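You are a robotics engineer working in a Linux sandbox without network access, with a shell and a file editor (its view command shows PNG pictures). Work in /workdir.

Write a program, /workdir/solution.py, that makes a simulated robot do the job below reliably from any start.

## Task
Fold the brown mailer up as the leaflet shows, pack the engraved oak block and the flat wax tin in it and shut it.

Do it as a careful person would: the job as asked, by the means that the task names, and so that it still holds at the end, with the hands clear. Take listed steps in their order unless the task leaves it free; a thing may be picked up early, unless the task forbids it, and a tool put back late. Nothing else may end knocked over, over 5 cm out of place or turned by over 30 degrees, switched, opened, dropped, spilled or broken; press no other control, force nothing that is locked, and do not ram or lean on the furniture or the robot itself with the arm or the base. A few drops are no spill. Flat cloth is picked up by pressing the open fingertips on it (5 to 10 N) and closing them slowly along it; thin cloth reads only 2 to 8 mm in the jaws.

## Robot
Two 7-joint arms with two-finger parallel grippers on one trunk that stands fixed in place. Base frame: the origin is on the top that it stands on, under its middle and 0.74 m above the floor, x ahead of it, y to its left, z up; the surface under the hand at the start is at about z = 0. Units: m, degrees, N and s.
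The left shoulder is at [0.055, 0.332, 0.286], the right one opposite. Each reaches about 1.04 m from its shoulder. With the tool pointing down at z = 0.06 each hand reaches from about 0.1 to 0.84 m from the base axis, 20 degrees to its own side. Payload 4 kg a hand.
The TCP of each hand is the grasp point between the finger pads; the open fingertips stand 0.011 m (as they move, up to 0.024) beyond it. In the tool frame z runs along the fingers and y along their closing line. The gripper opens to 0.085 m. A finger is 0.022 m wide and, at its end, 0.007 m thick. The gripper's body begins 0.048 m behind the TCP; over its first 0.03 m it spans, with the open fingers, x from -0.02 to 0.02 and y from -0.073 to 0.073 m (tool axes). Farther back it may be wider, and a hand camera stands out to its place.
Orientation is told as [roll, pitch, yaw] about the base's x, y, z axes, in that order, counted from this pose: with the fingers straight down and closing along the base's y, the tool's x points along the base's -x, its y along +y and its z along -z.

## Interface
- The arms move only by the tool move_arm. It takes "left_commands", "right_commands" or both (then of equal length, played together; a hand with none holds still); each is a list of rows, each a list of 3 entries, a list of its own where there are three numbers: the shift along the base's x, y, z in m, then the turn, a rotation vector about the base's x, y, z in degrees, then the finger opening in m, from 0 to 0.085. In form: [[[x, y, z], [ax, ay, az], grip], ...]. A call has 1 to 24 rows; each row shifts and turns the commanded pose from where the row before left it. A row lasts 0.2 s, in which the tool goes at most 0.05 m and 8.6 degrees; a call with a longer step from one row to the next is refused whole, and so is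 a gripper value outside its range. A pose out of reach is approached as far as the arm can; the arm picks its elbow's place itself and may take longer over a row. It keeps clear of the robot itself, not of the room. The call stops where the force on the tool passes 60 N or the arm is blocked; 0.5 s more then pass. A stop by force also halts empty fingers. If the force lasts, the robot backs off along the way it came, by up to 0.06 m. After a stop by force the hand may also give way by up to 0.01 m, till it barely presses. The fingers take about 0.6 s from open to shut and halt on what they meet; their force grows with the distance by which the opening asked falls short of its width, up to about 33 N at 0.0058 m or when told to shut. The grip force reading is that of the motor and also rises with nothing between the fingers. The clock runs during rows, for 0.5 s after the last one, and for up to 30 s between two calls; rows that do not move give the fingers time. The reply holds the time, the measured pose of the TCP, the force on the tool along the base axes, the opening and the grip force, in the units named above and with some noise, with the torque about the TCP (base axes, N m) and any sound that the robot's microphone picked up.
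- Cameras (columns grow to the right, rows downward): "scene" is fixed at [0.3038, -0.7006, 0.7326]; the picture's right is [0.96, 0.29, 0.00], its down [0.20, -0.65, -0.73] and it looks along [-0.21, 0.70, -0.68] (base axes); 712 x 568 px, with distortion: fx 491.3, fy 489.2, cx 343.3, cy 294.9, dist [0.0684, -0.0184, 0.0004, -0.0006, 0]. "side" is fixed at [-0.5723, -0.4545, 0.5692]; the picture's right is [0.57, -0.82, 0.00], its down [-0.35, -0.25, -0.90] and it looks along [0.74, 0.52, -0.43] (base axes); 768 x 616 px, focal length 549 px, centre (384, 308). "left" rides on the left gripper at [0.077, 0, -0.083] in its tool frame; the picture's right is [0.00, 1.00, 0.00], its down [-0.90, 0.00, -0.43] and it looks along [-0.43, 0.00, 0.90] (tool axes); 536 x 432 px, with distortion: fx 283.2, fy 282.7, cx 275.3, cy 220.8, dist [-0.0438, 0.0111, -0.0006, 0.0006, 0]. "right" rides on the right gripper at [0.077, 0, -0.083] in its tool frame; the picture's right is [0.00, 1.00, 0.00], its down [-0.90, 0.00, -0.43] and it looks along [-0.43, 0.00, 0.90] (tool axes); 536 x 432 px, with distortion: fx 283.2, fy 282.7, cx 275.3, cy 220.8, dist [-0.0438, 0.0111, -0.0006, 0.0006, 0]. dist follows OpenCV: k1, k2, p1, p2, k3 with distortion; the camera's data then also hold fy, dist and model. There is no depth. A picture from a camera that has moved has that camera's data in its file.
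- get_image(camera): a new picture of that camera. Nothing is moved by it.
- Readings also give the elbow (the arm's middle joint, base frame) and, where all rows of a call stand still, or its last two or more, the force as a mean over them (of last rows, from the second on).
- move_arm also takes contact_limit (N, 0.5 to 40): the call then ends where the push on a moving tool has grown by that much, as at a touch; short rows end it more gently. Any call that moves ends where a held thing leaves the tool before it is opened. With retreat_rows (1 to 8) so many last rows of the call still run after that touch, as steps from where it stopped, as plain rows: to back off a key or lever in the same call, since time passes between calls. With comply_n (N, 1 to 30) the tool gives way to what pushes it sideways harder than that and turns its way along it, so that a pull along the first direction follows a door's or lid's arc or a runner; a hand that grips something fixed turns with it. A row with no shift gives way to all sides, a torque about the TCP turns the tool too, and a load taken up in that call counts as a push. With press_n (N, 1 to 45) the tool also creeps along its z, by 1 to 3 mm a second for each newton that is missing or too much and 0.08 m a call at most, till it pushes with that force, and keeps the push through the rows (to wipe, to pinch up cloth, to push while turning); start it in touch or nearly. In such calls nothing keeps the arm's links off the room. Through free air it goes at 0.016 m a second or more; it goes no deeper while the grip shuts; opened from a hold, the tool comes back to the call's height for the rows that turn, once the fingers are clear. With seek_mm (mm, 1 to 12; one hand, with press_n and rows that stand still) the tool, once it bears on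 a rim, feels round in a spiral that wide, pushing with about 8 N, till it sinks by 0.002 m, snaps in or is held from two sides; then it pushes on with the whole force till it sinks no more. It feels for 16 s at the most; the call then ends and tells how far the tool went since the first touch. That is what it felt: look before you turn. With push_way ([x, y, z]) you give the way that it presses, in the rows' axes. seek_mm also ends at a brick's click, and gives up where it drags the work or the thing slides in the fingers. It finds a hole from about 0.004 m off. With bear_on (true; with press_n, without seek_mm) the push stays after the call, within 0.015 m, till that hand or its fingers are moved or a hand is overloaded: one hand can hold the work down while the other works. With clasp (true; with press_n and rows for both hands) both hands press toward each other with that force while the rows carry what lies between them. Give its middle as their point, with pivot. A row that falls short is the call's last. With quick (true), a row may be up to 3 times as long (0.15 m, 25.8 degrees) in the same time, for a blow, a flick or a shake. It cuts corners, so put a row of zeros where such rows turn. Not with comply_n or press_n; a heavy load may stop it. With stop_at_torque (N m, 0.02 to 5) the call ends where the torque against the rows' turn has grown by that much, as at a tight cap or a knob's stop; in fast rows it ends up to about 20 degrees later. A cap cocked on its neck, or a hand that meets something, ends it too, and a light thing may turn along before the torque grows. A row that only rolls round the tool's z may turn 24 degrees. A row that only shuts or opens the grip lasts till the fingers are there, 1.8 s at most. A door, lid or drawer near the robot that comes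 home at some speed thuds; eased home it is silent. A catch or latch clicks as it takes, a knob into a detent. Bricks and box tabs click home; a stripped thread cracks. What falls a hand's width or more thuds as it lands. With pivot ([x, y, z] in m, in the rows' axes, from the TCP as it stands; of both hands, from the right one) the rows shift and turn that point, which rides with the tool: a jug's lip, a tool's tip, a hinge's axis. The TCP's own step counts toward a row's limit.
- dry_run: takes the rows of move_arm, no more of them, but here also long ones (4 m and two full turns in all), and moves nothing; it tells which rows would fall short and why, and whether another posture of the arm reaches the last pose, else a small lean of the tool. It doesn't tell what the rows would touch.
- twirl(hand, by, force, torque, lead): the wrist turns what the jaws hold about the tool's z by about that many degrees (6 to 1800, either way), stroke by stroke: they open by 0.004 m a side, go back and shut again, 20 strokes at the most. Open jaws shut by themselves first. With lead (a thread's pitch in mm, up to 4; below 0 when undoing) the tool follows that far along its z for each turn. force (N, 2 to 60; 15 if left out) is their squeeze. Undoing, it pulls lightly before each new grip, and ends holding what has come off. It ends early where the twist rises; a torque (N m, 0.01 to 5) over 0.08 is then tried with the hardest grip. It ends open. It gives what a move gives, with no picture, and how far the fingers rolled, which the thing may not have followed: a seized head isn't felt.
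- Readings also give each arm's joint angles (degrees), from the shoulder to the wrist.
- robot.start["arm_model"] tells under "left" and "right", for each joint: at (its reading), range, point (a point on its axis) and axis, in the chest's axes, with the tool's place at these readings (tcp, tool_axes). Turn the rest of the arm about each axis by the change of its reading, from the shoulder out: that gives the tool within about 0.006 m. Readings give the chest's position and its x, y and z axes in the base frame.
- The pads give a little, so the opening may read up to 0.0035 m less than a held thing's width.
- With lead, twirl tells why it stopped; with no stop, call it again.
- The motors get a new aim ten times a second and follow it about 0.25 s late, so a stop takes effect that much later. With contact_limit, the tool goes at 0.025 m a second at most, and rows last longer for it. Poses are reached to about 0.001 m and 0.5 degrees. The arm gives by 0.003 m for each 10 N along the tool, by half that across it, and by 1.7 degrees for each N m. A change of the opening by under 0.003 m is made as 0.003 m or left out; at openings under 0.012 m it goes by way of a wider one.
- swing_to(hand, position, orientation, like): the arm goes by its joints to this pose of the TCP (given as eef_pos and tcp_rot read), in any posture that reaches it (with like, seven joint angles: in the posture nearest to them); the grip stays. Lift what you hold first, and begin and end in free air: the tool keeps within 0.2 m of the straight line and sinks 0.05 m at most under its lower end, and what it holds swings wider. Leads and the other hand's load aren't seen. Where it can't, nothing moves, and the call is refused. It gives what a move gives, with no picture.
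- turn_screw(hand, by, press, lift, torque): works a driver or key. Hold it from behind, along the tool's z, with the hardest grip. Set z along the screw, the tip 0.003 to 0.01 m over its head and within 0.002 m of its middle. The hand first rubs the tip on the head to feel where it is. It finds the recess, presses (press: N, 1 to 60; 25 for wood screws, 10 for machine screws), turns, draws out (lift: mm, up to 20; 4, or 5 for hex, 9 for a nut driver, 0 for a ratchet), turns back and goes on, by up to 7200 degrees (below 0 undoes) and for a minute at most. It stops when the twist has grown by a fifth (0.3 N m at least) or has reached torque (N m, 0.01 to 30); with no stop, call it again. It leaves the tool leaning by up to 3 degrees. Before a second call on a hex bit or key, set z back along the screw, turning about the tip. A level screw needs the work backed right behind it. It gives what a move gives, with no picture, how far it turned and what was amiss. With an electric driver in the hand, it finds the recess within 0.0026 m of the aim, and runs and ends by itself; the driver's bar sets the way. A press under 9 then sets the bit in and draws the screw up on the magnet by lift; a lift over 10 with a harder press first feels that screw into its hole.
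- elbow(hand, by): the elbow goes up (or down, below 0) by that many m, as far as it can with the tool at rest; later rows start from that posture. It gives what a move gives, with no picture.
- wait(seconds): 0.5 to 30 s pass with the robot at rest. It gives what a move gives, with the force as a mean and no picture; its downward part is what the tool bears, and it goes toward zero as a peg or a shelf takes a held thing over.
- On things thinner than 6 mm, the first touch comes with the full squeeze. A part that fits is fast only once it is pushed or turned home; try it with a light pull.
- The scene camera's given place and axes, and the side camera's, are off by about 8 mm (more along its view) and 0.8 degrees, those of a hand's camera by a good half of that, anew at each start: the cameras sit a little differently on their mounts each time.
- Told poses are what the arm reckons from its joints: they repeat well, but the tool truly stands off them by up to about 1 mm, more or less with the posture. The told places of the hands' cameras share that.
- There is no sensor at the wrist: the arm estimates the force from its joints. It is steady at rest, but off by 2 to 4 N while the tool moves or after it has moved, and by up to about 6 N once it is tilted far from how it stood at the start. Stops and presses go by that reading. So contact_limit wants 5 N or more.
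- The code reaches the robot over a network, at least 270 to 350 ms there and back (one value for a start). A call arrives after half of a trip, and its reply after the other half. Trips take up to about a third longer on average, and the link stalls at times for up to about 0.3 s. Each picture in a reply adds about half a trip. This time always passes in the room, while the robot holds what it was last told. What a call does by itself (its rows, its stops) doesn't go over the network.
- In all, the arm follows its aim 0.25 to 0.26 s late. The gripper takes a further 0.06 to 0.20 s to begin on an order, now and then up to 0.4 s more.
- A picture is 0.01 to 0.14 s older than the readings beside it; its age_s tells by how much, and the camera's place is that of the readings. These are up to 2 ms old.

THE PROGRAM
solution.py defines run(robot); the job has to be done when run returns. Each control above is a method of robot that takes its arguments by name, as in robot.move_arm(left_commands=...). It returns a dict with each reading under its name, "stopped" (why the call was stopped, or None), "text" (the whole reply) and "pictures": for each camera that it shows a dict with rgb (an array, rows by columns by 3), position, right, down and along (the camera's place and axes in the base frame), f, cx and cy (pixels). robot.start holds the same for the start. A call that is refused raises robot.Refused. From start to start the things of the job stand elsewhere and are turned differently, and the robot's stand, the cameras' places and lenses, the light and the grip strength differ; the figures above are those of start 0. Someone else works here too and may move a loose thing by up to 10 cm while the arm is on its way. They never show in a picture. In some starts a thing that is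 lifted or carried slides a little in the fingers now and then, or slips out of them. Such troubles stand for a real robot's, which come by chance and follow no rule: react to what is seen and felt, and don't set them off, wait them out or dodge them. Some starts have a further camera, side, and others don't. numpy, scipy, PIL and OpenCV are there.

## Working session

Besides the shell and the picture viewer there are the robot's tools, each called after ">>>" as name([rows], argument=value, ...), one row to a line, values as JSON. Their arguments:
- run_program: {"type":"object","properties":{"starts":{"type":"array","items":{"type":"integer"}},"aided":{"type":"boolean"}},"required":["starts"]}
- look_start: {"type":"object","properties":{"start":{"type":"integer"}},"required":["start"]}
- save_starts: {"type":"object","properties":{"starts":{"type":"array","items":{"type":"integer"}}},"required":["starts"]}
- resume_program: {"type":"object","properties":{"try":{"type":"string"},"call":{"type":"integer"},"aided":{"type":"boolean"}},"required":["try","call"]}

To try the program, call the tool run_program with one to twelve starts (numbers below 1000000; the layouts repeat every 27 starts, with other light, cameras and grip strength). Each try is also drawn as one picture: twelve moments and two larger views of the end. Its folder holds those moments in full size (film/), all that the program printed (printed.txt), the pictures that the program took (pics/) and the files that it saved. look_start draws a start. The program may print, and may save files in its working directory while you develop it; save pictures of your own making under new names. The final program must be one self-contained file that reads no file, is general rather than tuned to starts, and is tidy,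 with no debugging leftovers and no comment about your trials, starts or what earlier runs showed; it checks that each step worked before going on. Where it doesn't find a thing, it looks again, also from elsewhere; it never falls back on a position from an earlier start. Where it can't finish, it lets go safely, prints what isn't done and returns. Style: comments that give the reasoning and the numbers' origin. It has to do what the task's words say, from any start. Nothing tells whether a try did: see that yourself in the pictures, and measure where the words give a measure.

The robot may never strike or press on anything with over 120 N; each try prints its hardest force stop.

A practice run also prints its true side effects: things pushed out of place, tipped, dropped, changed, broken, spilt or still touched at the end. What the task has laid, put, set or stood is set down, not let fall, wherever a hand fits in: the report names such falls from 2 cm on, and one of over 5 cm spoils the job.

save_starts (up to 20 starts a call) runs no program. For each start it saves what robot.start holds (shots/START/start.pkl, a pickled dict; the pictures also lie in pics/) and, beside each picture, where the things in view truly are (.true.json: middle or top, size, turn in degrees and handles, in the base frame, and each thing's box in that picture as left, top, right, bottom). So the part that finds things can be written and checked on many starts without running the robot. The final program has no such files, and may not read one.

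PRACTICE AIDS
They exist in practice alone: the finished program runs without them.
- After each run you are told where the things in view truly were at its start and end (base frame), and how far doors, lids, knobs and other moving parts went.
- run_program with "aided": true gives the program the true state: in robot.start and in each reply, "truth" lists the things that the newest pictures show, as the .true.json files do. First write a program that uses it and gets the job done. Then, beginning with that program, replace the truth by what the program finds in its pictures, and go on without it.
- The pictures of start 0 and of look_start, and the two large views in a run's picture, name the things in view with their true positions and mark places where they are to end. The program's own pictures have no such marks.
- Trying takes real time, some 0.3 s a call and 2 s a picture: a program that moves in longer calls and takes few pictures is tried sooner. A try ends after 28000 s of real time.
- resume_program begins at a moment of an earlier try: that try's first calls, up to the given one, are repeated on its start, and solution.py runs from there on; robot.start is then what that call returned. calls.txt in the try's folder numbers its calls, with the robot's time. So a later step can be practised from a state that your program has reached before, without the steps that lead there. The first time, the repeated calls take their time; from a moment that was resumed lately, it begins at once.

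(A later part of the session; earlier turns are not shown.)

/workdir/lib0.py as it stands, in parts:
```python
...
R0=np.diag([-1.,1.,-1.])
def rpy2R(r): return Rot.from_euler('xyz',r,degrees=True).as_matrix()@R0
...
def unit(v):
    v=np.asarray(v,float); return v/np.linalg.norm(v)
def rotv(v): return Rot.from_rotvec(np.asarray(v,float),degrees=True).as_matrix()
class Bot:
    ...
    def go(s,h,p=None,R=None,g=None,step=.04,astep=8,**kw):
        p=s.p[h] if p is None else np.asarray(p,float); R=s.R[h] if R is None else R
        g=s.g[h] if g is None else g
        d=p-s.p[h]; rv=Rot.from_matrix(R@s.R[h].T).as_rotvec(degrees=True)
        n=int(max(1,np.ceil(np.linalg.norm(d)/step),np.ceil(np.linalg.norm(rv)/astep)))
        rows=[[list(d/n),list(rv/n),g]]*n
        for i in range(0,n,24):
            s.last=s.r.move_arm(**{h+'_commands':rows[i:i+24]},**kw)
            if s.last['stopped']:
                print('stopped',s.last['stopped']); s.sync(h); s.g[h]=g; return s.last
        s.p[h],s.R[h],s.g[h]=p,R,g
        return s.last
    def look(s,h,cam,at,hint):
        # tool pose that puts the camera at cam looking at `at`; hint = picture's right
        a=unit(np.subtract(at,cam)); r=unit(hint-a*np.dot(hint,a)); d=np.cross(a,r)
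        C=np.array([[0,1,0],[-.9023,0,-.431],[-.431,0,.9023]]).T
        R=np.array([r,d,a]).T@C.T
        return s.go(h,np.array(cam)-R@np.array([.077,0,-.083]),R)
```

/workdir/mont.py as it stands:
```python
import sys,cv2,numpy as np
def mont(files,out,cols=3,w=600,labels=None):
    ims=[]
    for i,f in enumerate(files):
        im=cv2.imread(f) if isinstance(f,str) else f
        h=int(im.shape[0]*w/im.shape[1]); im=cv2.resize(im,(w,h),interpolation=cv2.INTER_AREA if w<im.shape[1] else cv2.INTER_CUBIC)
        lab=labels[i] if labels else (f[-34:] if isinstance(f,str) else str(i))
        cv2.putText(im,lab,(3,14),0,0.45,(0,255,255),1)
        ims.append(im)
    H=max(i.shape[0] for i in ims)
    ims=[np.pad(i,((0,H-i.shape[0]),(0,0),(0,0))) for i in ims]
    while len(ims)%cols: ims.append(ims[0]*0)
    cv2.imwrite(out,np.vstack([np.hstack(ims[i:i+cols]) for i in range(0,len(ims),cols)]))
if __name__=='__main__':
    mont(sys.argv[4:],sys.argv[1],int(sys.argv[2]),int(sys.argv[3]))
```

View /workdir/v/a.png

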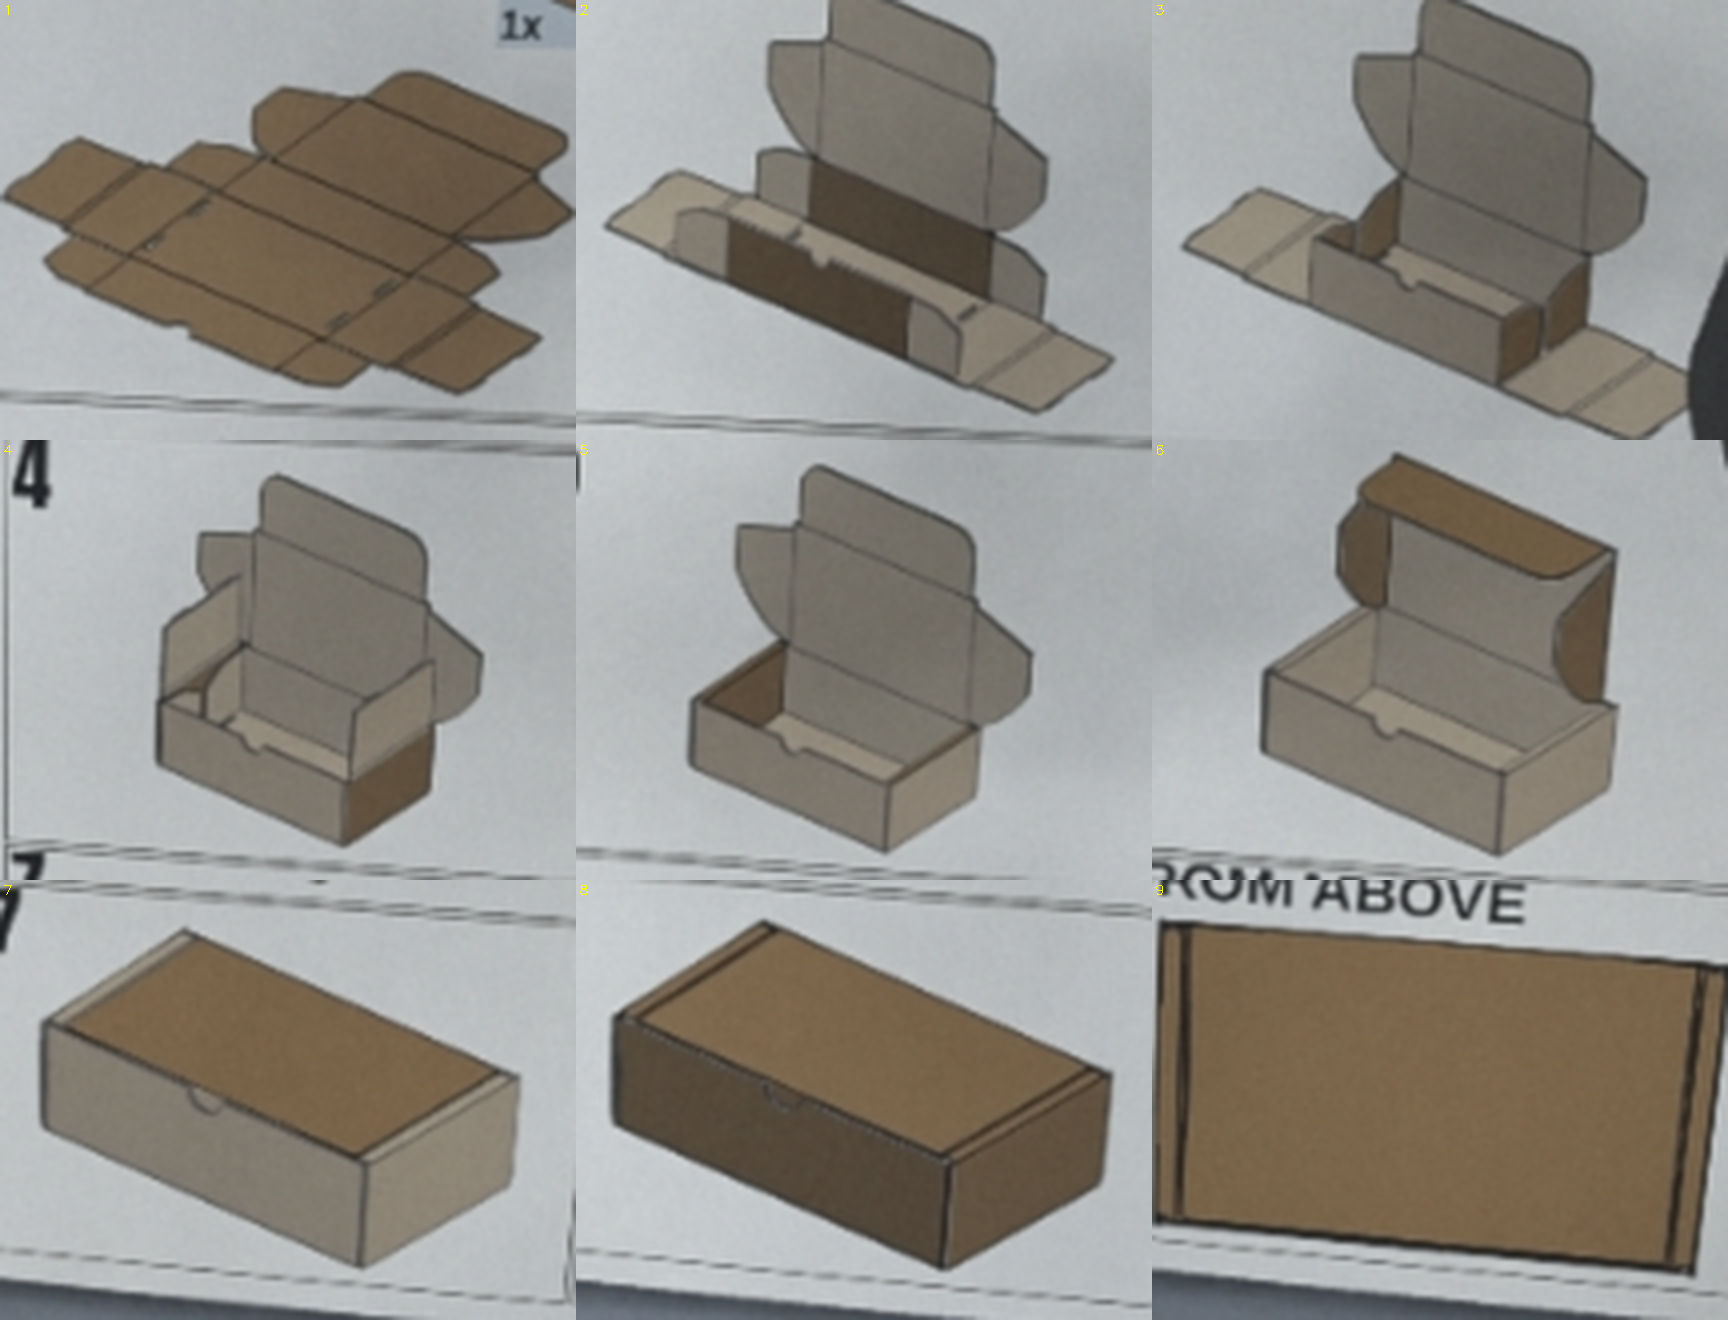

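View /workdir/v/b.png

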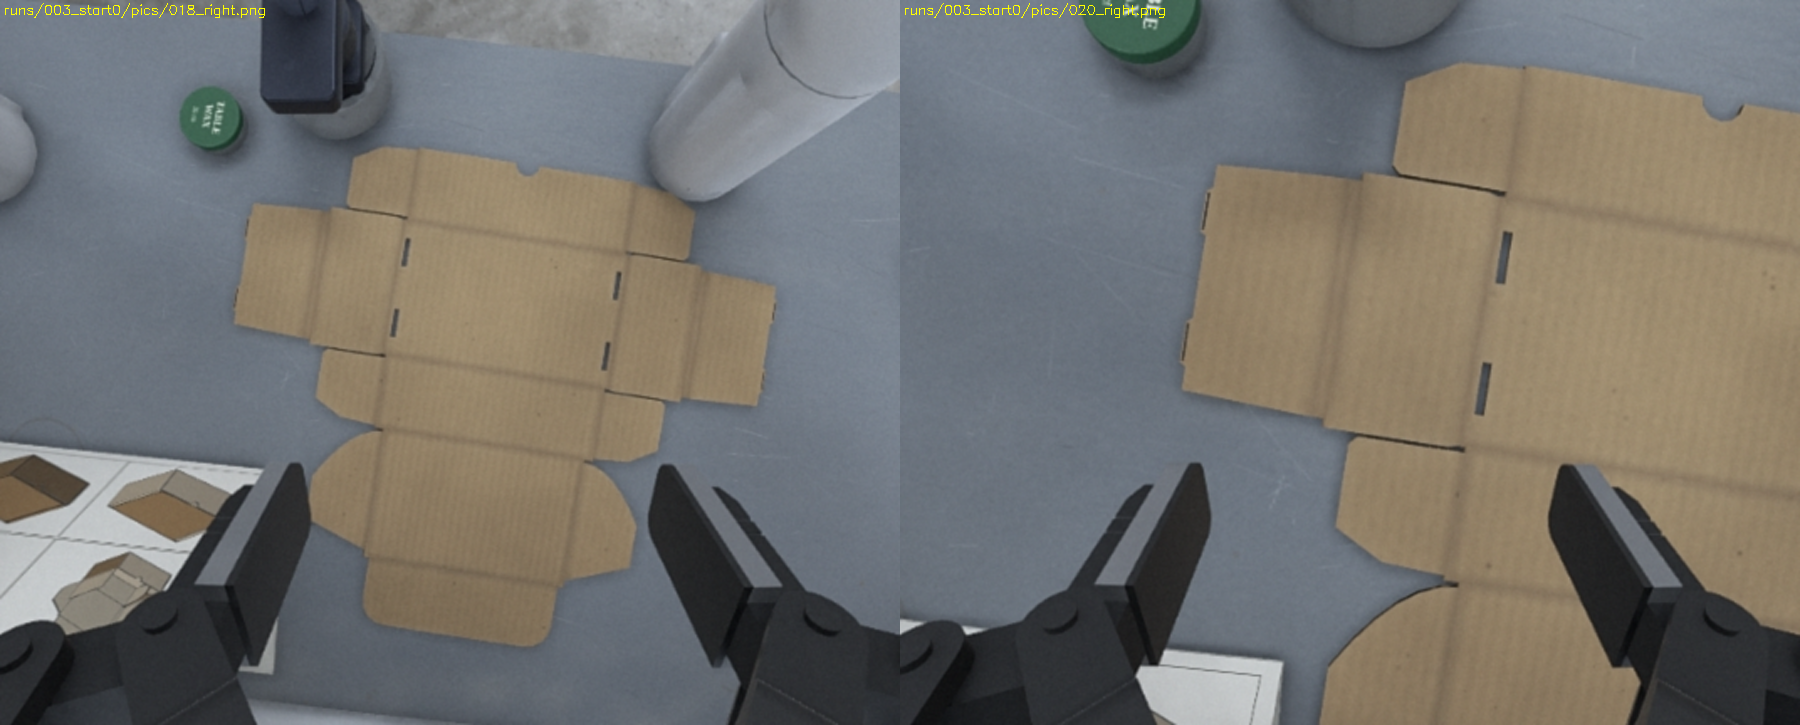

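```bash
cd /workdir; cat > geo.py <<'E'
import json,glob,numpy as np,collections
acc=collections.defaultdict(list)
for s in range(27):
    th={}
    for f in glob.glob(f'shots/{s}/pics/*.true.json'):
        for t in json.load(open(f))['things']: th[t['name']]=t
    m=th['brown mailer']; c=np.array(m['centre'])
    # refine yaw from parts
    a=np.radians(m['yaw']+90)
    if 'brown mailer tuck flap' in th:
        d=np.array(th['brown mailer tuck flap']['centre'])-c; a=np.arctan2(d[1],d[0])
    else: continue
    R=np.array([[np.cos(a),np.sin(a),0],[-np.sin(a),np.cos(a),0],[0,0,1]])
    c[2]=0
    for n,t in th.items():
        if n.startswith('brown mailer '):
            for k in('centre','pivot','top'):
                if k in t: acc[n[13:],k].append(R@(np.array(t[k])-c))
            if 'handles' in t: acc[n[13:],'handle'].append(R@(np.array(t['handles'][0])-c))
for k in sorted(acc): print(k,len(acc[k]),np.round(np.mean(acc[k],0)*1000,1),np.round(np.std(acc[k],0)*1000,1))
E
python3 geo.py
cat > rect.py <<'E'
import cv2,json,numpy as np
def load(f):
    c=json.load(open(f+'.json')); c['rgb']=cv2.imread(f+'.png')[:,:,::-1].copy(); return c
def project(c,P):
    P=np.asarray(P,float)-np.array(c['position'])
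    x=P@np.array(c['right']);y=P@np.array(c['down']);z=P@np.array(c['along'])
    x=x/z;y=y/z
    if 'dist' in c:
        k1,k2,p1,p2,k3=c['dist']; r=x*x+y*y; g=1+k1*r+k2*r*r+k3*r**3
        x,y=x*g+2*p1*x*y+p2*(r+2*x*x),y*g+p1*(r+2*y*y)+2*p2*x*y
    return np.stack([c['f']*x+c['cx'],c.get('fy',c['f'])*y+c['cy']],-1)
E
python3 -c "
from rect import *
c=load('runs/003_start0/pics/018_right')
a=np.arctan2(.112-.155,.476-.201)
s=2500
U,V=np.meshgrid(np.arange(-.15,.33,1/s),np.arange(-.26,.26,1/s),indexing='ij')
P=np.stack([.201+U*np.cos(a)-V*np.sin(a),.155+U*np.sin(a)+V*np.cos(a),U*0+.003],-1)
m=project(c,P).astype(np.float32)
im=cv2.remap(c['rgb'][:,:,::-1],m[...,0],m[...,1],cv2.INTER_CUBIC)
for u in range(-140,330,20):
    y=int((u/1000+.15)*s); 
    cv2.putText(im,str(u),(0,y+4),0,.4,(0,255,255))
    for v in range(-240,260,20):
        x=int((v/1000+.26)*s); cv2.circle(im,(x,y),1,(255,0,0),-1)
        if u==-140: cv2.putText(im,str(v),(x-12,12),0,.4,(0,255,255))
cv2.imwrite('v/a.png',im)
"
```

```text
('back wall', 'centre') 17 [95.1  0.   2. ] [0.5 0.4 0. ]
('back wall', 'pivot') 17 [61.4  0.1  2. ] [0.4 0.3 0. ]
('front wall', 'centre') 1 [-94.4   0.7   2. ] [0. 0. 0.]
('front wall', 'pivot') 1 [-61.3   0.8   2. ] [0. 0. 0.]
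('inside', 'top') 17 [ 4. -0.  3.] [0.3 0.3 0. ]
('left back ear', 'centre') 17 [ 93.6 127.6   2. ] [0.4 0.3 0. ]
('left back ear', 'handle') 17 [ 89.8 149.6   2. ] [0.4 0.4 0. ]
('left back ear', 'pivot') 17 [ 95.7 100.    2. ] [0.4 0.4 0. ]
('left front ear', 'centre') 1 [-94.4 127.9   2. ] [0. 0. 0.]
('left front ear', 'handle') 1 [-89.9 149.8   2. ] [0. 0. 0.]
('left front ear', 'pivot') 1 [-96.4 100.4   2. ] [0. 0. 0.]
('left inner wall', 'centre') 7 [ -0.3 210.4   2. ] [0.2 0.4 0. ]
('left inner wall', 'handle') 7 [-2.000e-01  2.356e+02  2.000e+00] [0.2 0.5 0. ]
('left inner wall', 'pivot') 7 [ -0.2 177.2   2. ] [0.4 0.5 0. ]
('left lid wing', 'centre') 17 [189.  117.2   2. ] [0.4 0.4 0. ]
('left lid wing', 'handle') 17 [201.4 142.2   2. ] [0.3 0.3 0. ]
('left lid wing', 'pivot') 17 [186.7  92.1   2. ] [0.4 0.4 0. ]
('left outer wall', 'centre') 9 [ -0.  137.2   2. ] [0.5 0.2 0. ]
('left outer wall', 'pivot') 9 [-1.000e-01  1.033e+02  2.000e+00] [0.5 0.3 0. ]
('left wall top', 'centre') 5 [ -0.2 173.6   2. ] [0.1 0.4 0. ]
('left wall top', 'pivot') 5 [ -0.4 170.2   2. ] [0.1 0.4 0. ]
('lid', 'centre') 17 [188.5   0.2   2. ] [0.5 0.3 0. ]
('lid', 'pivot') 17 [128.5  -0.    2. ] [0.4 0.3 0. ]
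('right back ear', 'centre') 17 [  93.6 -127.4    2. ] [0.5 0.3 0. ]
('right back ear', 'handle') 17 [  89.7 -149.3    2. ] [0.5 0.4 0. ]
('right back ear', 'pivot') 17 [ 95.7 -99.8   2. ] [0.4 0.4 0. ]
('right front ear', 'centre') 4 [ -93.8 -127.3    2. ] [0.4 0.3 0. ]
('right front ear', 'handle') 4 [ -89.6 -149.2    2. ] [0.3 0.3 0. ]
('right front ear', 'pivot') 4 [-95.6 -99.5   2. ] [0.2 0.5 0. ]
('right inner wall', 'centre') 13 [-2.0e-01 -2.1e+02  2.0e+00] [0.4 0.3 0. ]
('right inner wall', 'handle') 13 [-1.000e-01 -2.353e+02  2.000e+00] [0.6 0.4 0. ]
('right inner wall', 'pivot') 13 [  -0.2 -176.9    2. ] [0.6 0.3 0. ]
('right lid wing', 'centre') 17 [ 189.  -116.9    2. ] [0.4 0.3 0. ]
('right lid wing', 'handle') 17 [ 201.5 -141.9    2. ] [0.5 0.4 0. ]
('right lid wing', 'pivot') 17 [186.8 -91.8   2. ] [0.4 0.3 0. ]
('right outer wall', 'centre') 16 [-1.00e-01 -1.37e+02  2.00e+00] [0.6 0.4 0. ]
('right outer wall', 'pivot') 16 [-1.000e-01 -1.031e+02  2.000e+00] [0.5 0.3 0. ]
('right wall top', 'centre') 15 [  -0.  -173.8    2. ] [0.5 0.4 0. ]
('right wall top', 'pivot') 15 [ 1.000e-01 -1.703e+02  2.000e+00] [0.4 0.4 0. ]
('tuck flap', 'centre') 17 [278.1  -0.    2. ] [0.3 0.  0. ]
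('tuck flap', 'handle') 17 [ 3.001e+02 -1.000e-01  2.000e+00] [0.4 0.3 0. ]
('tuck flap', 'pivot') 17 [2.48e+02 1.00e-01 2.00e+00] [0.4 0.5 0. ]
```

View /workdir/v/a.png

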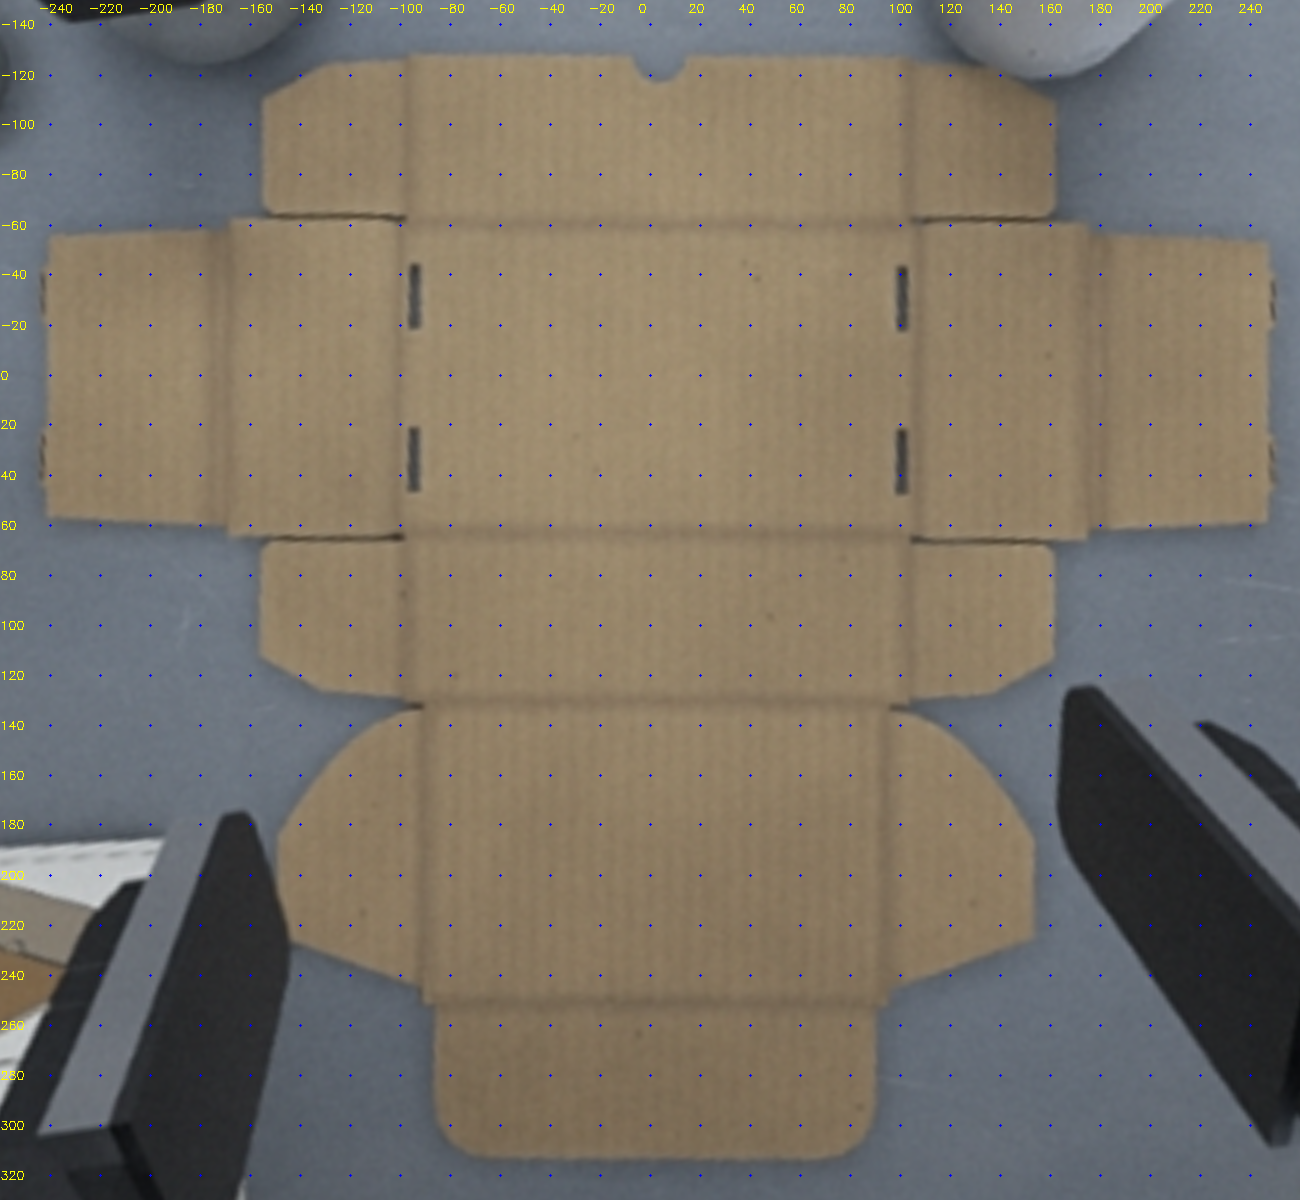

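```bash
cd /workdir; cat > lib1.py <<'E'
def frame(z,y):
    z=unit(z); y=unit(np.asarray(y,float)-z*np.dot(y,z)); return np.array([np.cross(y,z),y,z]).T
SHORT={'brown mailer':'base'}
def truth(robot,cams=('scene',),pr=True):
    th={}
    for c in cams:
        r=robot.get_image(camera=c)
        t=r['truth']
        for x in (t['things'] if isinstance(t,dict) else t): th[x['name']]=x
    if pr:
        m=th.get('brown mailer')
        print('TRUTH',(m['centre'],m['yaw'],m['tilt']) if m else None,{k[13:]:v['now'] for k,v in th.items() if 'now' in v})
    return th
def st(b,h,tag=''):
    r=b.last
    print(tag,h,'t',r['t'],r[h+'_eef_pos'],r[h+'_tcp_rot'],'F',r[h+'_force'],'g',r[h+'_grip_width'],r['stopped'] or '',[l for l in r['text'].split('\n') if 'reach' in l or 'sound' in l or 'heard' in l])
E
cat lib0.py lib1.py > solution.py; cat >> solution.py <<'E'
def run(robot):
    b=Bot(robot)
    print(robot.start['truth'][:2] if isinstance(robot.start['truth'],list) else robot.start['truth'].keys())
    b.go('right',(.25,-.05,.2),R0,0.)
    b.look('left',(.25,.25,.26),(.25,-.05,.26),np.array([1.,0,0]))
    st(b,'left'); st(b,'right')
    robot.get_image(camera='left')
    b.go('right',R=rotv([0,0,90])@R0);st(b,'right')
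    robot.get_image(camera='left')
    b.go('right',g=.085);b.go('right')
    robot.get_image(camera='left')
    b.go('right',g=.03);b.go('right')
    robot.get_image(camera='left')
    b.go('right',R=R0,g=0)
    b.go('right',(.2,-.2,.05))
    b.go('right',(.2,-.2,.01),contact_limit=5);st(b,'right','closed')
    b.last=robot.wait(seconds=.5);st(b,'right','closed')
    b.go('right',(.2,-.2,.05),g=.03)
    b.go('right',(.2,-.2,.01),contact_limit=5);st(b,'right','30')
    b.last=robot.wait(seconds=.5);st(b,'right','30')
    b.go('right',(.2,-.2,.05),g=.06)
    b.go('right',(.2,-.2,.0),contact_limit=5);st(b,'right','60')
    b.last=robot.wait(seconds=.5);st(b,'right','60')
    b.go('right',(.2,-.2,.05),g=.085)
    b.go('right',(.2,-.2,.0),contact_limit=5);st(b,'right','85')
    b.last=robot.wait(seconds=.5);st(b,'right','85')
    print(b.last['text'])
    b.go('right',(.2,-.2,.05),g=.085)
E
```

```text
(no output)
```

>>> run_program(starts=[18], aided=true)

```text
start 18: the program ran to its end; ended at 44 s after 25 calls; force stops 0; side effects: none; picture: runs/004_start18/film.png
truly, at the start (base frame, m): brown mailer middle [0.213, 0.086, 0.002], turned -98.0 degrees; engraved oak block middle [0.358, 0.3, 0.01], turned 38.0 degrees; brown mailer inside top [0.217, 0.086, 0.003], turned -98.0 degrees; flat wax tin middle [0.078, -0.214, 0.01], turned -113.0 degrees; brown mailer right lid wing middle [0.384, -0.055, 0.002], turned to 0.0 degrees (shut 90.0, open 0.0); brown mailer tuck flap middle [0.489, 0.049, 0.002], turned to -0.0 degrees (shut 90.0, open 0.0); mailer leaflet middle [0.43, -0.322, 0.133], turned -99.0 degrees; brown mailer lid middle [0.4, 0.061, 0.002], turned to -0.0 degrees (shut 90.0, open 0.0); brown mailer right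 back ear middle [0.289, -0.053, 0.002], turned to 0.0 degrees (shut 90.0, open 0.0); brown mailer back wall middle [0.307, 0.074, 0.002], turned to -0.0 degrees (shut 90.0, open 0.0); brown mailer right outer wall middle [0.194, -0.049, 0.002], turned to 0.0 degrees (shut 90.0, open 0.0); brown mailer right wall top middle [0.189, -0.086, 0.002], turned to 0.0 degrees (shut 90.0, open 0.0); brown mailer left lid wing middle [0.416, 0.177, 0.002], turned to 0.0 degrees (shut 90.0, open 0.0); brown mailer right inner wall middle [0.185, -0.122, 0.002], turned to 0.0 degrees (shut 90.0, open 0.0); brown mailer left inner wall middle [0.241, 0.295, 0.002], turned to 0.0 degrees (shut 90.0, open 0.0); brown mailer left back ear middle [0.323, 0.2, 0.002], turned to 0.0 degrees (shut 90.0, open 0.0)
truly, at the end (base frame, m): brown mailer middle [0.213, 0.086, 0.002], turned -98.0 degrees; engraved oak block middle [0.358, 0.3, 0.01], turned 38.0 degrees; brown mailer inside top [0.217, 0.086, 0.003], turned -98.0 degrees; flat wax tin middle [0.078, -0.214, 0.01], turned -113.0 degrees; brown mailer right inner wall middle [0.185, -0.122, 0.002], turned to 0.0 degrees (shut 90.0, open 0.0); brown mailer right wall top middle [0.189, -0.086, 0.002], turned to 0.0 degrees (shut 90.0, open 0.0); brown mailer right outer wall middle [0.194, -0.049, 0.002], turned to 0.0 degrees (shut 90.0, open 0.0); brown mailer right back ear middle [0.289, -0.053, 0.002], turned to 0.0 degrees (shut 90.0, open 0.0); brown mailer right front ear middle [0.103, -0.027, 0.002], turned to -0.0 degrees (shut 90.0, open 0.0); brown mailer right lid wing middle [0.384, -0.055, 0.002], turned to 0.0 degrees (shut 90.0, open 0.0); mailer leaflet middle [0.43, -0.322, 0.133], turned -99.0 degrees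; brown mailer back wall middle [0.307, 0.074, 0.002], turned to -0.0 degrees (shut 90.0, open 0.0); brown mailer left outer wall middle [0.231, 0.222, 0.002], turned to 0.0 degrees (shut 90.0, open 0.0); brown mailer front wall middle [0.119, 0.099, 0.002], turned to 0.0 degrees (shut 90.0, open 0.0); brown mailer left back ear middle [0.323, 0.2, 0.002], turned to 0.0 degrees (shut 90.0, open 0.0); brown mailer left wall top middle [0.236, 0.259, 0.002], turned to 0.0 degrees (shut 90.0, open 0.0)
truly, parts that move: brown mailer right lid wing turns from 90 (shut) to 0 (open) degrees: 0 at the start, 0 to 0 on the way, 0 at the end; brown mailer tuck flap turns from 90 (shut) to 0 (open) degrees: -0 at the start, -0 to -0 on the way, -0 at the end; brown mailer lid turns from 90 (shut) to 0 (open) degrees: -0 at the start, -0 to -0 on the way, -0 at the end; brown mailer right back ear turns from 90 (shut) to 0 (open) degrees: 0 at the start, 0 to 0 on the way, 0 at the end; brown mailer back wall turns from 90 (shut) to 0 (open) degrees: -0 at the start, -0 to -0 on the way, -0 at the end; brown mailer right outer wall turns from 90 (shut) to 0 (open) degrees: 0 at the start, 0 to 0 on the way, 0 at the end; brown mailer right wall top turns from 90 (shut) to 0 (open) degrees: 0 at the start, 0 to 0 on the way, 0 at the end; brown mailer left lid wing turns from 90 (shut) to 0 (open) degrees: 0 at the start, 0 to 0 on the way, 0 at the end
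[{'name': 'brown mailer', 'centre': [0.213, 0.086, 0.002], 'size': [0.206, 0.123, 0.003], 'yaw': -98.0, 'tilt': 0, 'foot_top_z': [0.0, 0.003]}, {'name': 'engraved oak block', 'centre': [0.358, 0.3, 0.01], 'size': [0.1, 0.052, 0.019], 'yaw': 38.0, 'tilt': 0, 'foot_top_z': [0.0, 0.019]}]
 left t 5.5 [0.2505, 0.141, 0.2943] [0.5, -64.6, -90.5] F [-3.0, 1.1, 0.4] g 0.0851  []
 right t 5.5 [0.2499, -0.0505, 0.2] [0.0, 0.1, 0.0] F [0.3, 1.0, 0.3] g 0.0  []
 right t 9.2 [0.2504, -0.0502, 0.2] [0.0, -0.2, 89.9] F [-0.2, -1.0, -0.1] g 0.0  []
closed right t 24.9 [0.2092, -0.1739, 0.0657] [-0.1, 0.3, 0.2] F [0.0, 0.5, -0.5] g 0.0  ['right hand out of reach, approached as far as the arm can: row 1 (row 1: joint 4 at its end (1 is at the shoulder); short by 0.031 m and 0.0 degrees)']
closed right t 26.1 [0.2092, -0.1739, 0.0657] [-0.1, 0.3, 0.2] F [0.0, 0.5, -0.5] g 0.0  []
30 right t 30.1 [0.209, -0.1743, 0.0659] [-0.2, 0.3, 0.2] F [-0.4, 0.1, -0.1] g 0.0301  []
30 right t 31.4 [0.2092, -0.174, 0.0662] [-0.1, 0.2, 0.2] F [-0.4, 0.2, -0.1] g 0.0301  []
60 right t 35.9 [0.2104, -0.1727, 0.0569] [-0.1, 0.3, 0.2] F [-0.6, 0.4, -0.2] g 0.0599  []
60 right t 37.2 [0.2105, -0.1729, 0.057] [-0.1, 0.2, 0.2] F [-0.6, 0.5, -0.3] g 0.0599  []
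85 right t 41.5 [0.2108, -0.1728, 0.0568] [-0.2, 0.3, 0.2] F [-0.8, 0.6, -0.9] g 0.0848  []
85 right t 42.8 [0.2108, -0.1729, 0.0568] [-0.2, 0.3, 0.1] F [-0.8, 0.7, -0.8] g 0.0848  []
t: 42.8
left_eef_pos: [0.2507, 0.1415, 0.2942]
left_tcp_rot: [0.2, -64.6, -90.2]
left_force: [-3.0, 0.9, 0.6]
left_mean force: [-2.97, 1.01, 0.55]
left_moment: [-0.04, 0.21, 0.37]
left_grip_width: 0.0851
left_grip_force: 0.1
left_joint angles: [10.5, 9.0, 41.6, 144.2, -55.0, 85.5, -21.7]
left_elbow: [0.13, 0.3241, 0.7011]
right_eef_pos: [0.2108, -0.1729, 0.0568]
right_tcp_rot: [-0.2, 0.3, 0.1]
right_force: [-0.8, 0.7, -0.8]
right_mean force: [-0.78, 0.69, -0.85]
right_moment: [-0.13, -0.13, 0.04]
right_grip_width: 0.0848
right_grip_force: 0.0
right_joint angles: [-3.8, 60.1, -85.6, 145.1, 74.6, 63.4, 43.8]
right_elbow: [0.42, -0.3652, 0.5011]
chest position: [-0.0, -0.0, 0.2857]
chest axes: [[1.0, 0.0, 0.0], [0.0, 1.0, 0.0], [0.0, 0.0, 1.0]]
```

```bash
cd /workdir; ls runs/004_start18/pics/*left.png; python3 mont.py v/a.png 2 700 $(ls runs/004_start18/pics/*left.png | tail -4)
```

```text
runs/004_start18/pics/000_left.png
runs/004_start18/pics/004_left.png
runs/004_start18/pics/006_left.png
runs/004_start18/pics/010_left.png
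runs/004_start18/pics/013_left.png
```

View /workdir/v/a.png

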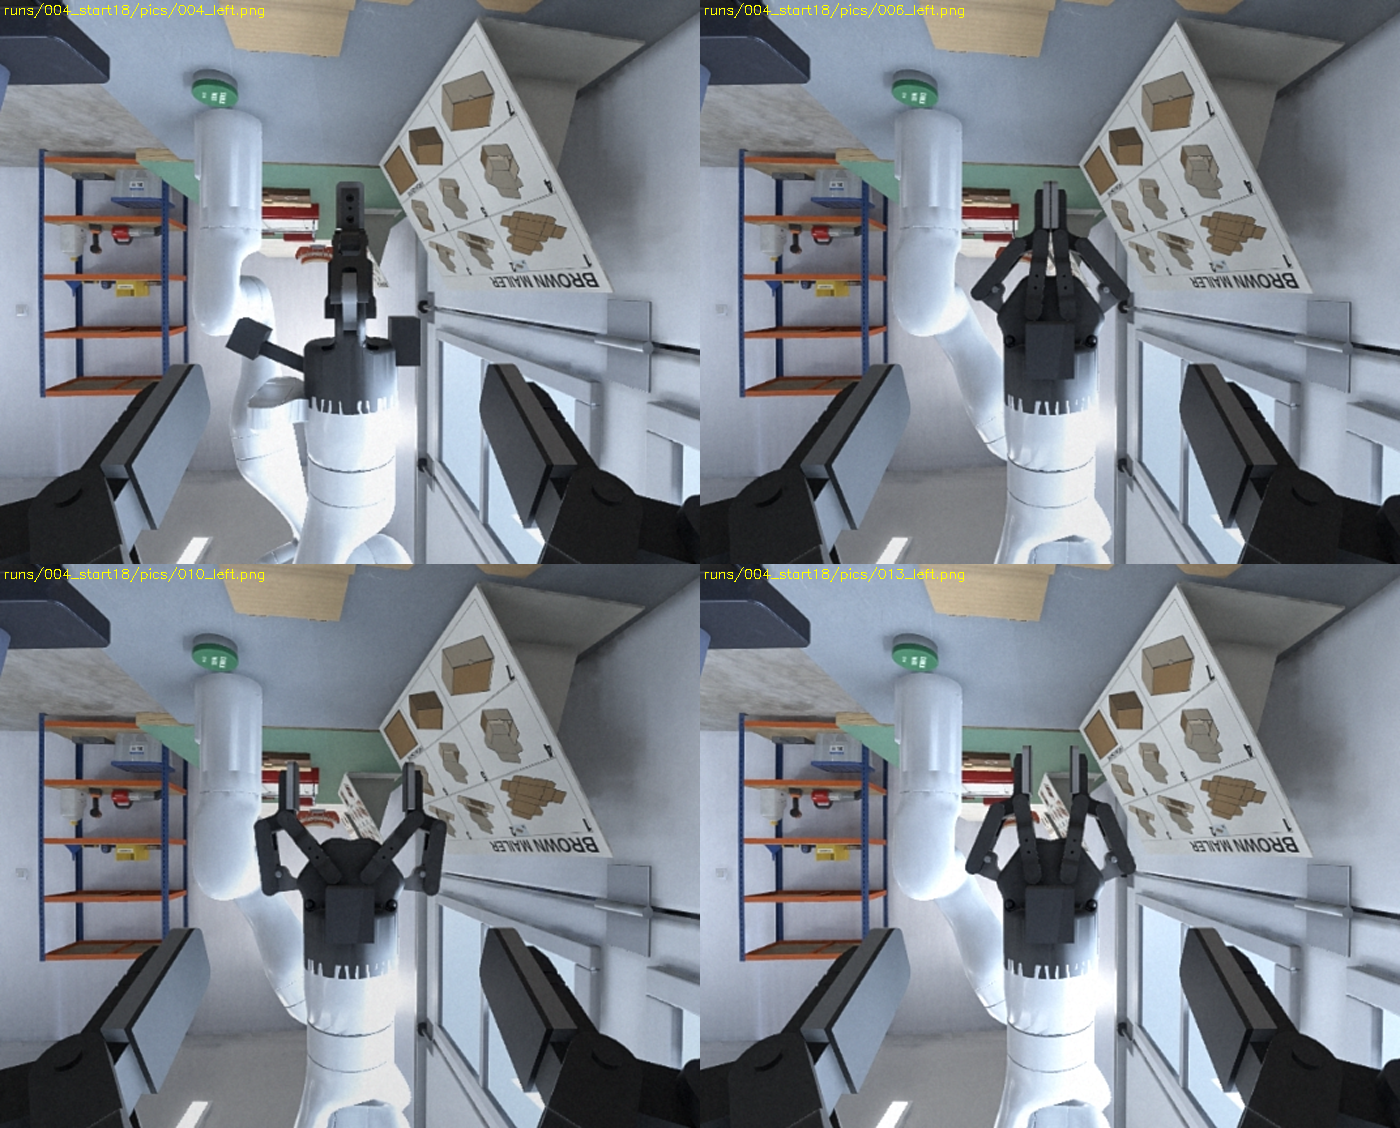

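```bash
cd /workdir; cat >> lib1.py <<'E'
class Frame:
    def __init__(s,c,ang):
        s.c=np.array([c[0],c[1],0.]); s.R=rotv([0,0,ang])
    def P(s,u,v,z): return s.c+s.R@np.array([u,v,z])/1000
    def inv(s,p): return s.R.T@(np.asarray(p)-s.c)*1000
def mframe(th):
    m=th['brown mailer']; return Frame(m['centre'],m['yaw']+90)
def tip(b,M,h,p,z=None,y=None,L=.024,**kw):
    R=b.R[h] if z is None else M.R@frame(z,y)
    return b.go(h,M.P(*p)-R[:,2]*L,R,**kw)
def tst(b,M,h,tag='',L=.024):
    r=b.last; R=rpy2R(r[h+'_tcp_rot'])
    print(tag,h,'t',r['t'],np.round(M.inv(np.array(r[h+'_eef_pos'])+R[:,2]*L),1),'F',np.round(M.R.T@r[h+'_force'],1),'g',r[h+'_grip_width'],r['stopped'] or '',[l for l in r['text'].split('\n')[15:] if 'chest' not in l and 'joint' not in l and 'elbow' not in l or 'reach' in l])
E
cat lib0.py lib1.py > solution.py; cat >> solution.py <<'E'
def run(robot):
    b=Bot(robot)
    M=mframe({t['name']:t for t in robot.start['truth']})
    T=lambda *a,**k:(tip(b,M,*a,**k),tst(b,M,a[0]))
    b.go('right',(.3,-.15,.28),g=0)
    zl=[.15,-.35,-1]
    T('left',(35,75,120),[-.25,-.3,-1],[1,0,0],g=0)
    T('left',(35,75,20))
    T('left',(35,75,-5),contact_limit=10)
    b.last=robot.wait(seconds=.5);tst(b,M,'left')
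    T('right',(-100,-50,150),[0,0,-1],[0,1,0],g=0)
    T('right',(-145,-20,15),[0,0,-1],[0,1,0],g=0)
    T('right',(-145,-20,-5),contact_limit=5)
    b.last=robot.wait(seconds=.5);tst(b,M,'right')
    truth(robot,('right',))
E
```

```text
(no output)
```

>>> run_program(starts=[18], aided=true)

```text
start 18: the program ran to its end; ended at 18 s after 10 calls; force stops 0; side effects: sample mailer is still touched; picture: runs/005_start18/film.png
truly, at the start (base frame, m): brown mailer middle [0.213, 0.086, 0.002], turned -98.0 degrees; engraved oak block middle [0.358, 0.3, 0.01], turned 38.0 degrees; brown mailer inside top [0.217, 0.086, 0.003], turned -98.0 degrees; flat wax tin middle [0.078, -0.214, 0.01], turned -113.0 degrees; brown mailer right lid wing middle [0.384, -0.055, 0.002], turned to 0.0 degrees (shut 90.0, open 0.0); brown mailer tuck flap middle [0.489, 0.049, 0.002], turned to -0.0 degrees (shut 90.0, open 0.0); mailer leaflet middle [0.43, -0.322, 0.133], turned -99.0 degrees; brown mailer lid middle [0.4, 0.061, 0.002], turned to -0.0 degrees (shut 90.0, open 0.0); brown mailer right back ear middle [0.289, -0.053, 0.002], turned to 0.0 degrees (shut 90.0, open 0.0); brown mailer back wall middle [0.307, 0.074, 0.002], turned to -0.0 degrees (shut 90.0, open 0.0); brown mailer right outer wall middle [0.194, -0.049, 0.002], turned to 0.0 degrees (shut 90.0, open 0.0); brown mailer right wall top middle [0.189, -0.086, 0.002], turned to 0.0 degrees (shut 90.0, open 0.0); brown mailer left lid wing middle [0.416, 0.177, 0.002], turned to 0.0 degrees (shut 90.0, open 0.0); brown mailer right inner wall middle [0.185, -0.122, 0.002], turned to 0.0 degrees (shut 90.0, open 0.0); brown mailer left inner wall middle [0.241,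 0.295, 0.002], turned to 0.0 degrees (shut 90.0, open 0.0); brown mailer left back ear middle [0.323, 0.2, 0.002], turned to 0.0 degrees (shut 90.0, open 0.0)
truly, at the end (base frame, m): brown mailer middle [0.213, 0.086, 0.002], turned -98.0 degrees; engraved oak block middle [0.358, 0.3, 0.01], turned 38.0 degrees; brown mailer inside top [0.217, 0.086, 0.003], turned -98.0 degrees; flat wax tin middle [0.078, -0.214, 0.01], turned -113.0 degrees; brown mailer front wall middle [0.119, 0.099, 0.002], turned to -0.0 degrees (shut 90.0, open 0.0); brown mailer left outer wall middle [0.231, 0.222, 0.002], turned to 0.0 degrees (shut 90.0, open 0.0); brown mailer left back ear middle [0.323, 0.2, 0.002], turned to 0.0 degrees (shut 90.0, open 0.0); brown mailer back wall middle [0.307, 0.074, 0.002], turned to 0.0 degrees (shut 90.0, open 0.0); brown mailer left wall top middle [0.236, 0.259, 0.002], turned to -0.0 degrees (shut 90.0, open 0.0); brown mailer right front ear middle [0.103, -0.027, 0.002], turned to -0.0 degrees (shut 90.0, open 0.0); brown mailer left inner wall middle [0.241, 0.295, 0.002], turned to -0.0 degrees (shut 90.0, open 0.0); brown mailer left front ear middle [0.137, 0.225, 0.002], turned to 0.0 degrees (shut 90.0, open 0.0); brown mailer left lid wing middle [0.416, 0.177, 0.002], turned to 0.0 degrees (shut 90.0, open 0.0); brown mailer lid middle [0.4, 0.061, 0.002], turned to -0.0 degrees (shut 90.0, open 0.0); brown mailer right outer wall middle [0.194, -0.049, 0.002], turned to -0.0 degrees (shut 90.0, open 0.0); brown mailer right wall top middle [0.189, -0.086, 0.002], turned to -0.0 degrees (shut 90.0, open 0.0)
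truly, parts that move: brown mailer right lid wing turns from 90 (shut) to 0 (open) degrees: 0 at the start, 0 to 0 on the way, -0 at the end; brown mailer tuck flap turns from 90 (shut) to 0 (open) degrees: -0 at the start, -0 to -0 on the way, -0 at the end; brown mailer lid turns from 90 (shut) to 0 (open) degrees: -0 at the start, -0 to -0 on the way, -0 at the end; brown mailer right back ear turns from 90 (shut) to 0 (open) degrees: 0 at the start, 0 to 0 on the way, 0 at the end; brown mailer back wall turns from 90 (shut) to 0 (open) degrees: -0 at the start, -0 to -0 on the way, 0 at the end; brown mailer right outer wall turns from 90 (shut) to 0 (open) degrees: 0 at the start, 0 to 0 on the way, -0 at the end; brown mailer right wall top turns from 90 (shut) to 0 (open) degrees: 0 at the start, 0 to 0 on the way, -0 at the end; brown mailer left lid wing turns from 90 (shut) to 0 (open) degrees: 0 at the start, 0 to 0 on the way, 0 at the end
 left t 5.2 [ 35.2  75.3 120.5] F [-1.2 -0.2  0.8] g 0.0  []
 left t 6.6 [35.1 75.5 20.8] F [0.3 0.  1.9] g 0.0  []
stopped stopped in row 1 (left hand): the force on the tool changed by as much as was asked; the commanded pose now lies on the row's line, as far along as the tool got
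 left t 8.4 [35.2 75.1  6.6] F [-1.3 -2.4  3.1] g 0.0 stopped in row 1 (left hand): the force on the tool changed by as much as was asked; the commanded pose now lies on the row's line, as far along as the tool got ["stopped in row 1 (left hand): the force on the tool changed by as much as was asked; the commanded pose now lies on the row's line, as far along as the tool got"]
 left t 9.7 [35.2 75.1  6.6] F [-1.8 -2.3  2.7] g 0.0  ['right_grip_width: 0.0', 'right_grip_force: 20.9']
 right t 12.2 [-100.4  -49.1  148.8] F [ 0.4 -0.6  0.2] g 0.0  []
 right t 13.9 [-144.3  -20.1   14. ] F [0.3 0.2 0.4] g 0.0  []
stopped stopped in row 1 (right hand): the force on the tool changed by as much as was asked; the commanded pose now lies on the row's line, as far along as the tool got
 right t 15.7 [-1.451e+02 -1.990e+01 -1.000e-01] F [ 0.2 -0.7  1.8] g 0.0 stopped in row 1 (right hand): the force on the tool changed by as much as was asked; the commanded pose now lies on the row's line, as far along as the tool got ["stopped in row 1 (right hand): the force on the tool changed by as much as was asked; the commanded pose now lies on the row's line, as far along as the tool got"]
 right t 17.0 [-1.449e+02 -1.990e+01 -1.000e-01] F [ 0.2 -0.6  1. ] g 0.0  ['right_grip_width: 0.0', 'right_grip_force: 20.5']
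TRUTH ([0.213, 0.086, 0.002], -98.0, 0) {'front wall': -0.0, 'left outer wall': 0.0, 'left back ear': 0.0, 'back wall': 0.0, 'left wall top': -0.0, 'right front ear': -0.0, 'left inner wall': -0.0, 'left front ear': 0.0, 'left lid wing': 0.0, 'lid': -0.0, 'right outer wall': -0.0, 'right wall top': -0.0}
```

```bash
cd /workdir; cat >> lib1.py <<'E'
def tst(b,M,h,tag='',L=.024):
    r=b.last; R=rpy2R(r[h+'_tcp_rot'])
    np.set_printoptions(suppress=True)
    ex=[l[:110] for l in r['text'].split('\n') if not l.startswith(('t:','left_','right_','chest','stopped')) and 'joints allow' not in l]
    print(tag,h[0],r['t'],np.round(M.inv(np.array(r[h+'_eef_pos'])+R[:,2]*L),1),'F',np.round(M.R.T@r[h+'_force'],1),'g',r[h+'_grip_width'],'STOP' if r['stopped'] else '',ex or '')
def truth(robot,cams=('scene',),pr=True,tag=''):
    th={}
    for c in cams:
        r=robot.get_image(camera=c)
        for x in r['truth']: th[x['name']]=x
    if pr:
        m=th.get('brown mailer')
        print('TRUTH',tag,(m['centre'],m['yaw'],m['tilt']) if m else None,{k[13:]:v['now'] for k,v in th.items() if abs(v.get('now',0))>.5})
    return th
E
sed -i "s/print('stopped',s.last\['stopped'\]); //" lib0.py
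cat lib0.py lib1.py > solution.py; cat >> solution.py <<'E'
def run(robot):
    b=Bot(robot)
    M=Frame((.213,.086),-8)
    T=lambda *a,**k:(tip(b,M,*a,**k),tst(b,M,a[0]))
    T('left',(35.2,75.1,2))
    T('right',(-145,-20,.5))
    T('right',(-135,-20,.5),contact_limit=5)
    u=M.inv(b.p['right'])[0]
    T('right',(u+1,-20,.5))
    T('right',(u+1.5,-20,6),step=.002)
    truth(robot,('right',))
    T('right',(u+4,-20,15),step=.003)
    truth(robot,('right',))
    T('right',(u+20,-20,15),step=.005)
    truth(robot,('right',))
    T('right',(u+5,-20,15),step=.005)
    truth(robot,('right',))
    T('right',(-74,-20,30),step=.01)
    truth(robot,('right',))
    T('right',(-140,-20,30),step=.02)
    truth(robot,('right',))
    robot.wait(seconds=10)
    truth(robot,('right',))
E
```

```text
(no output)
```

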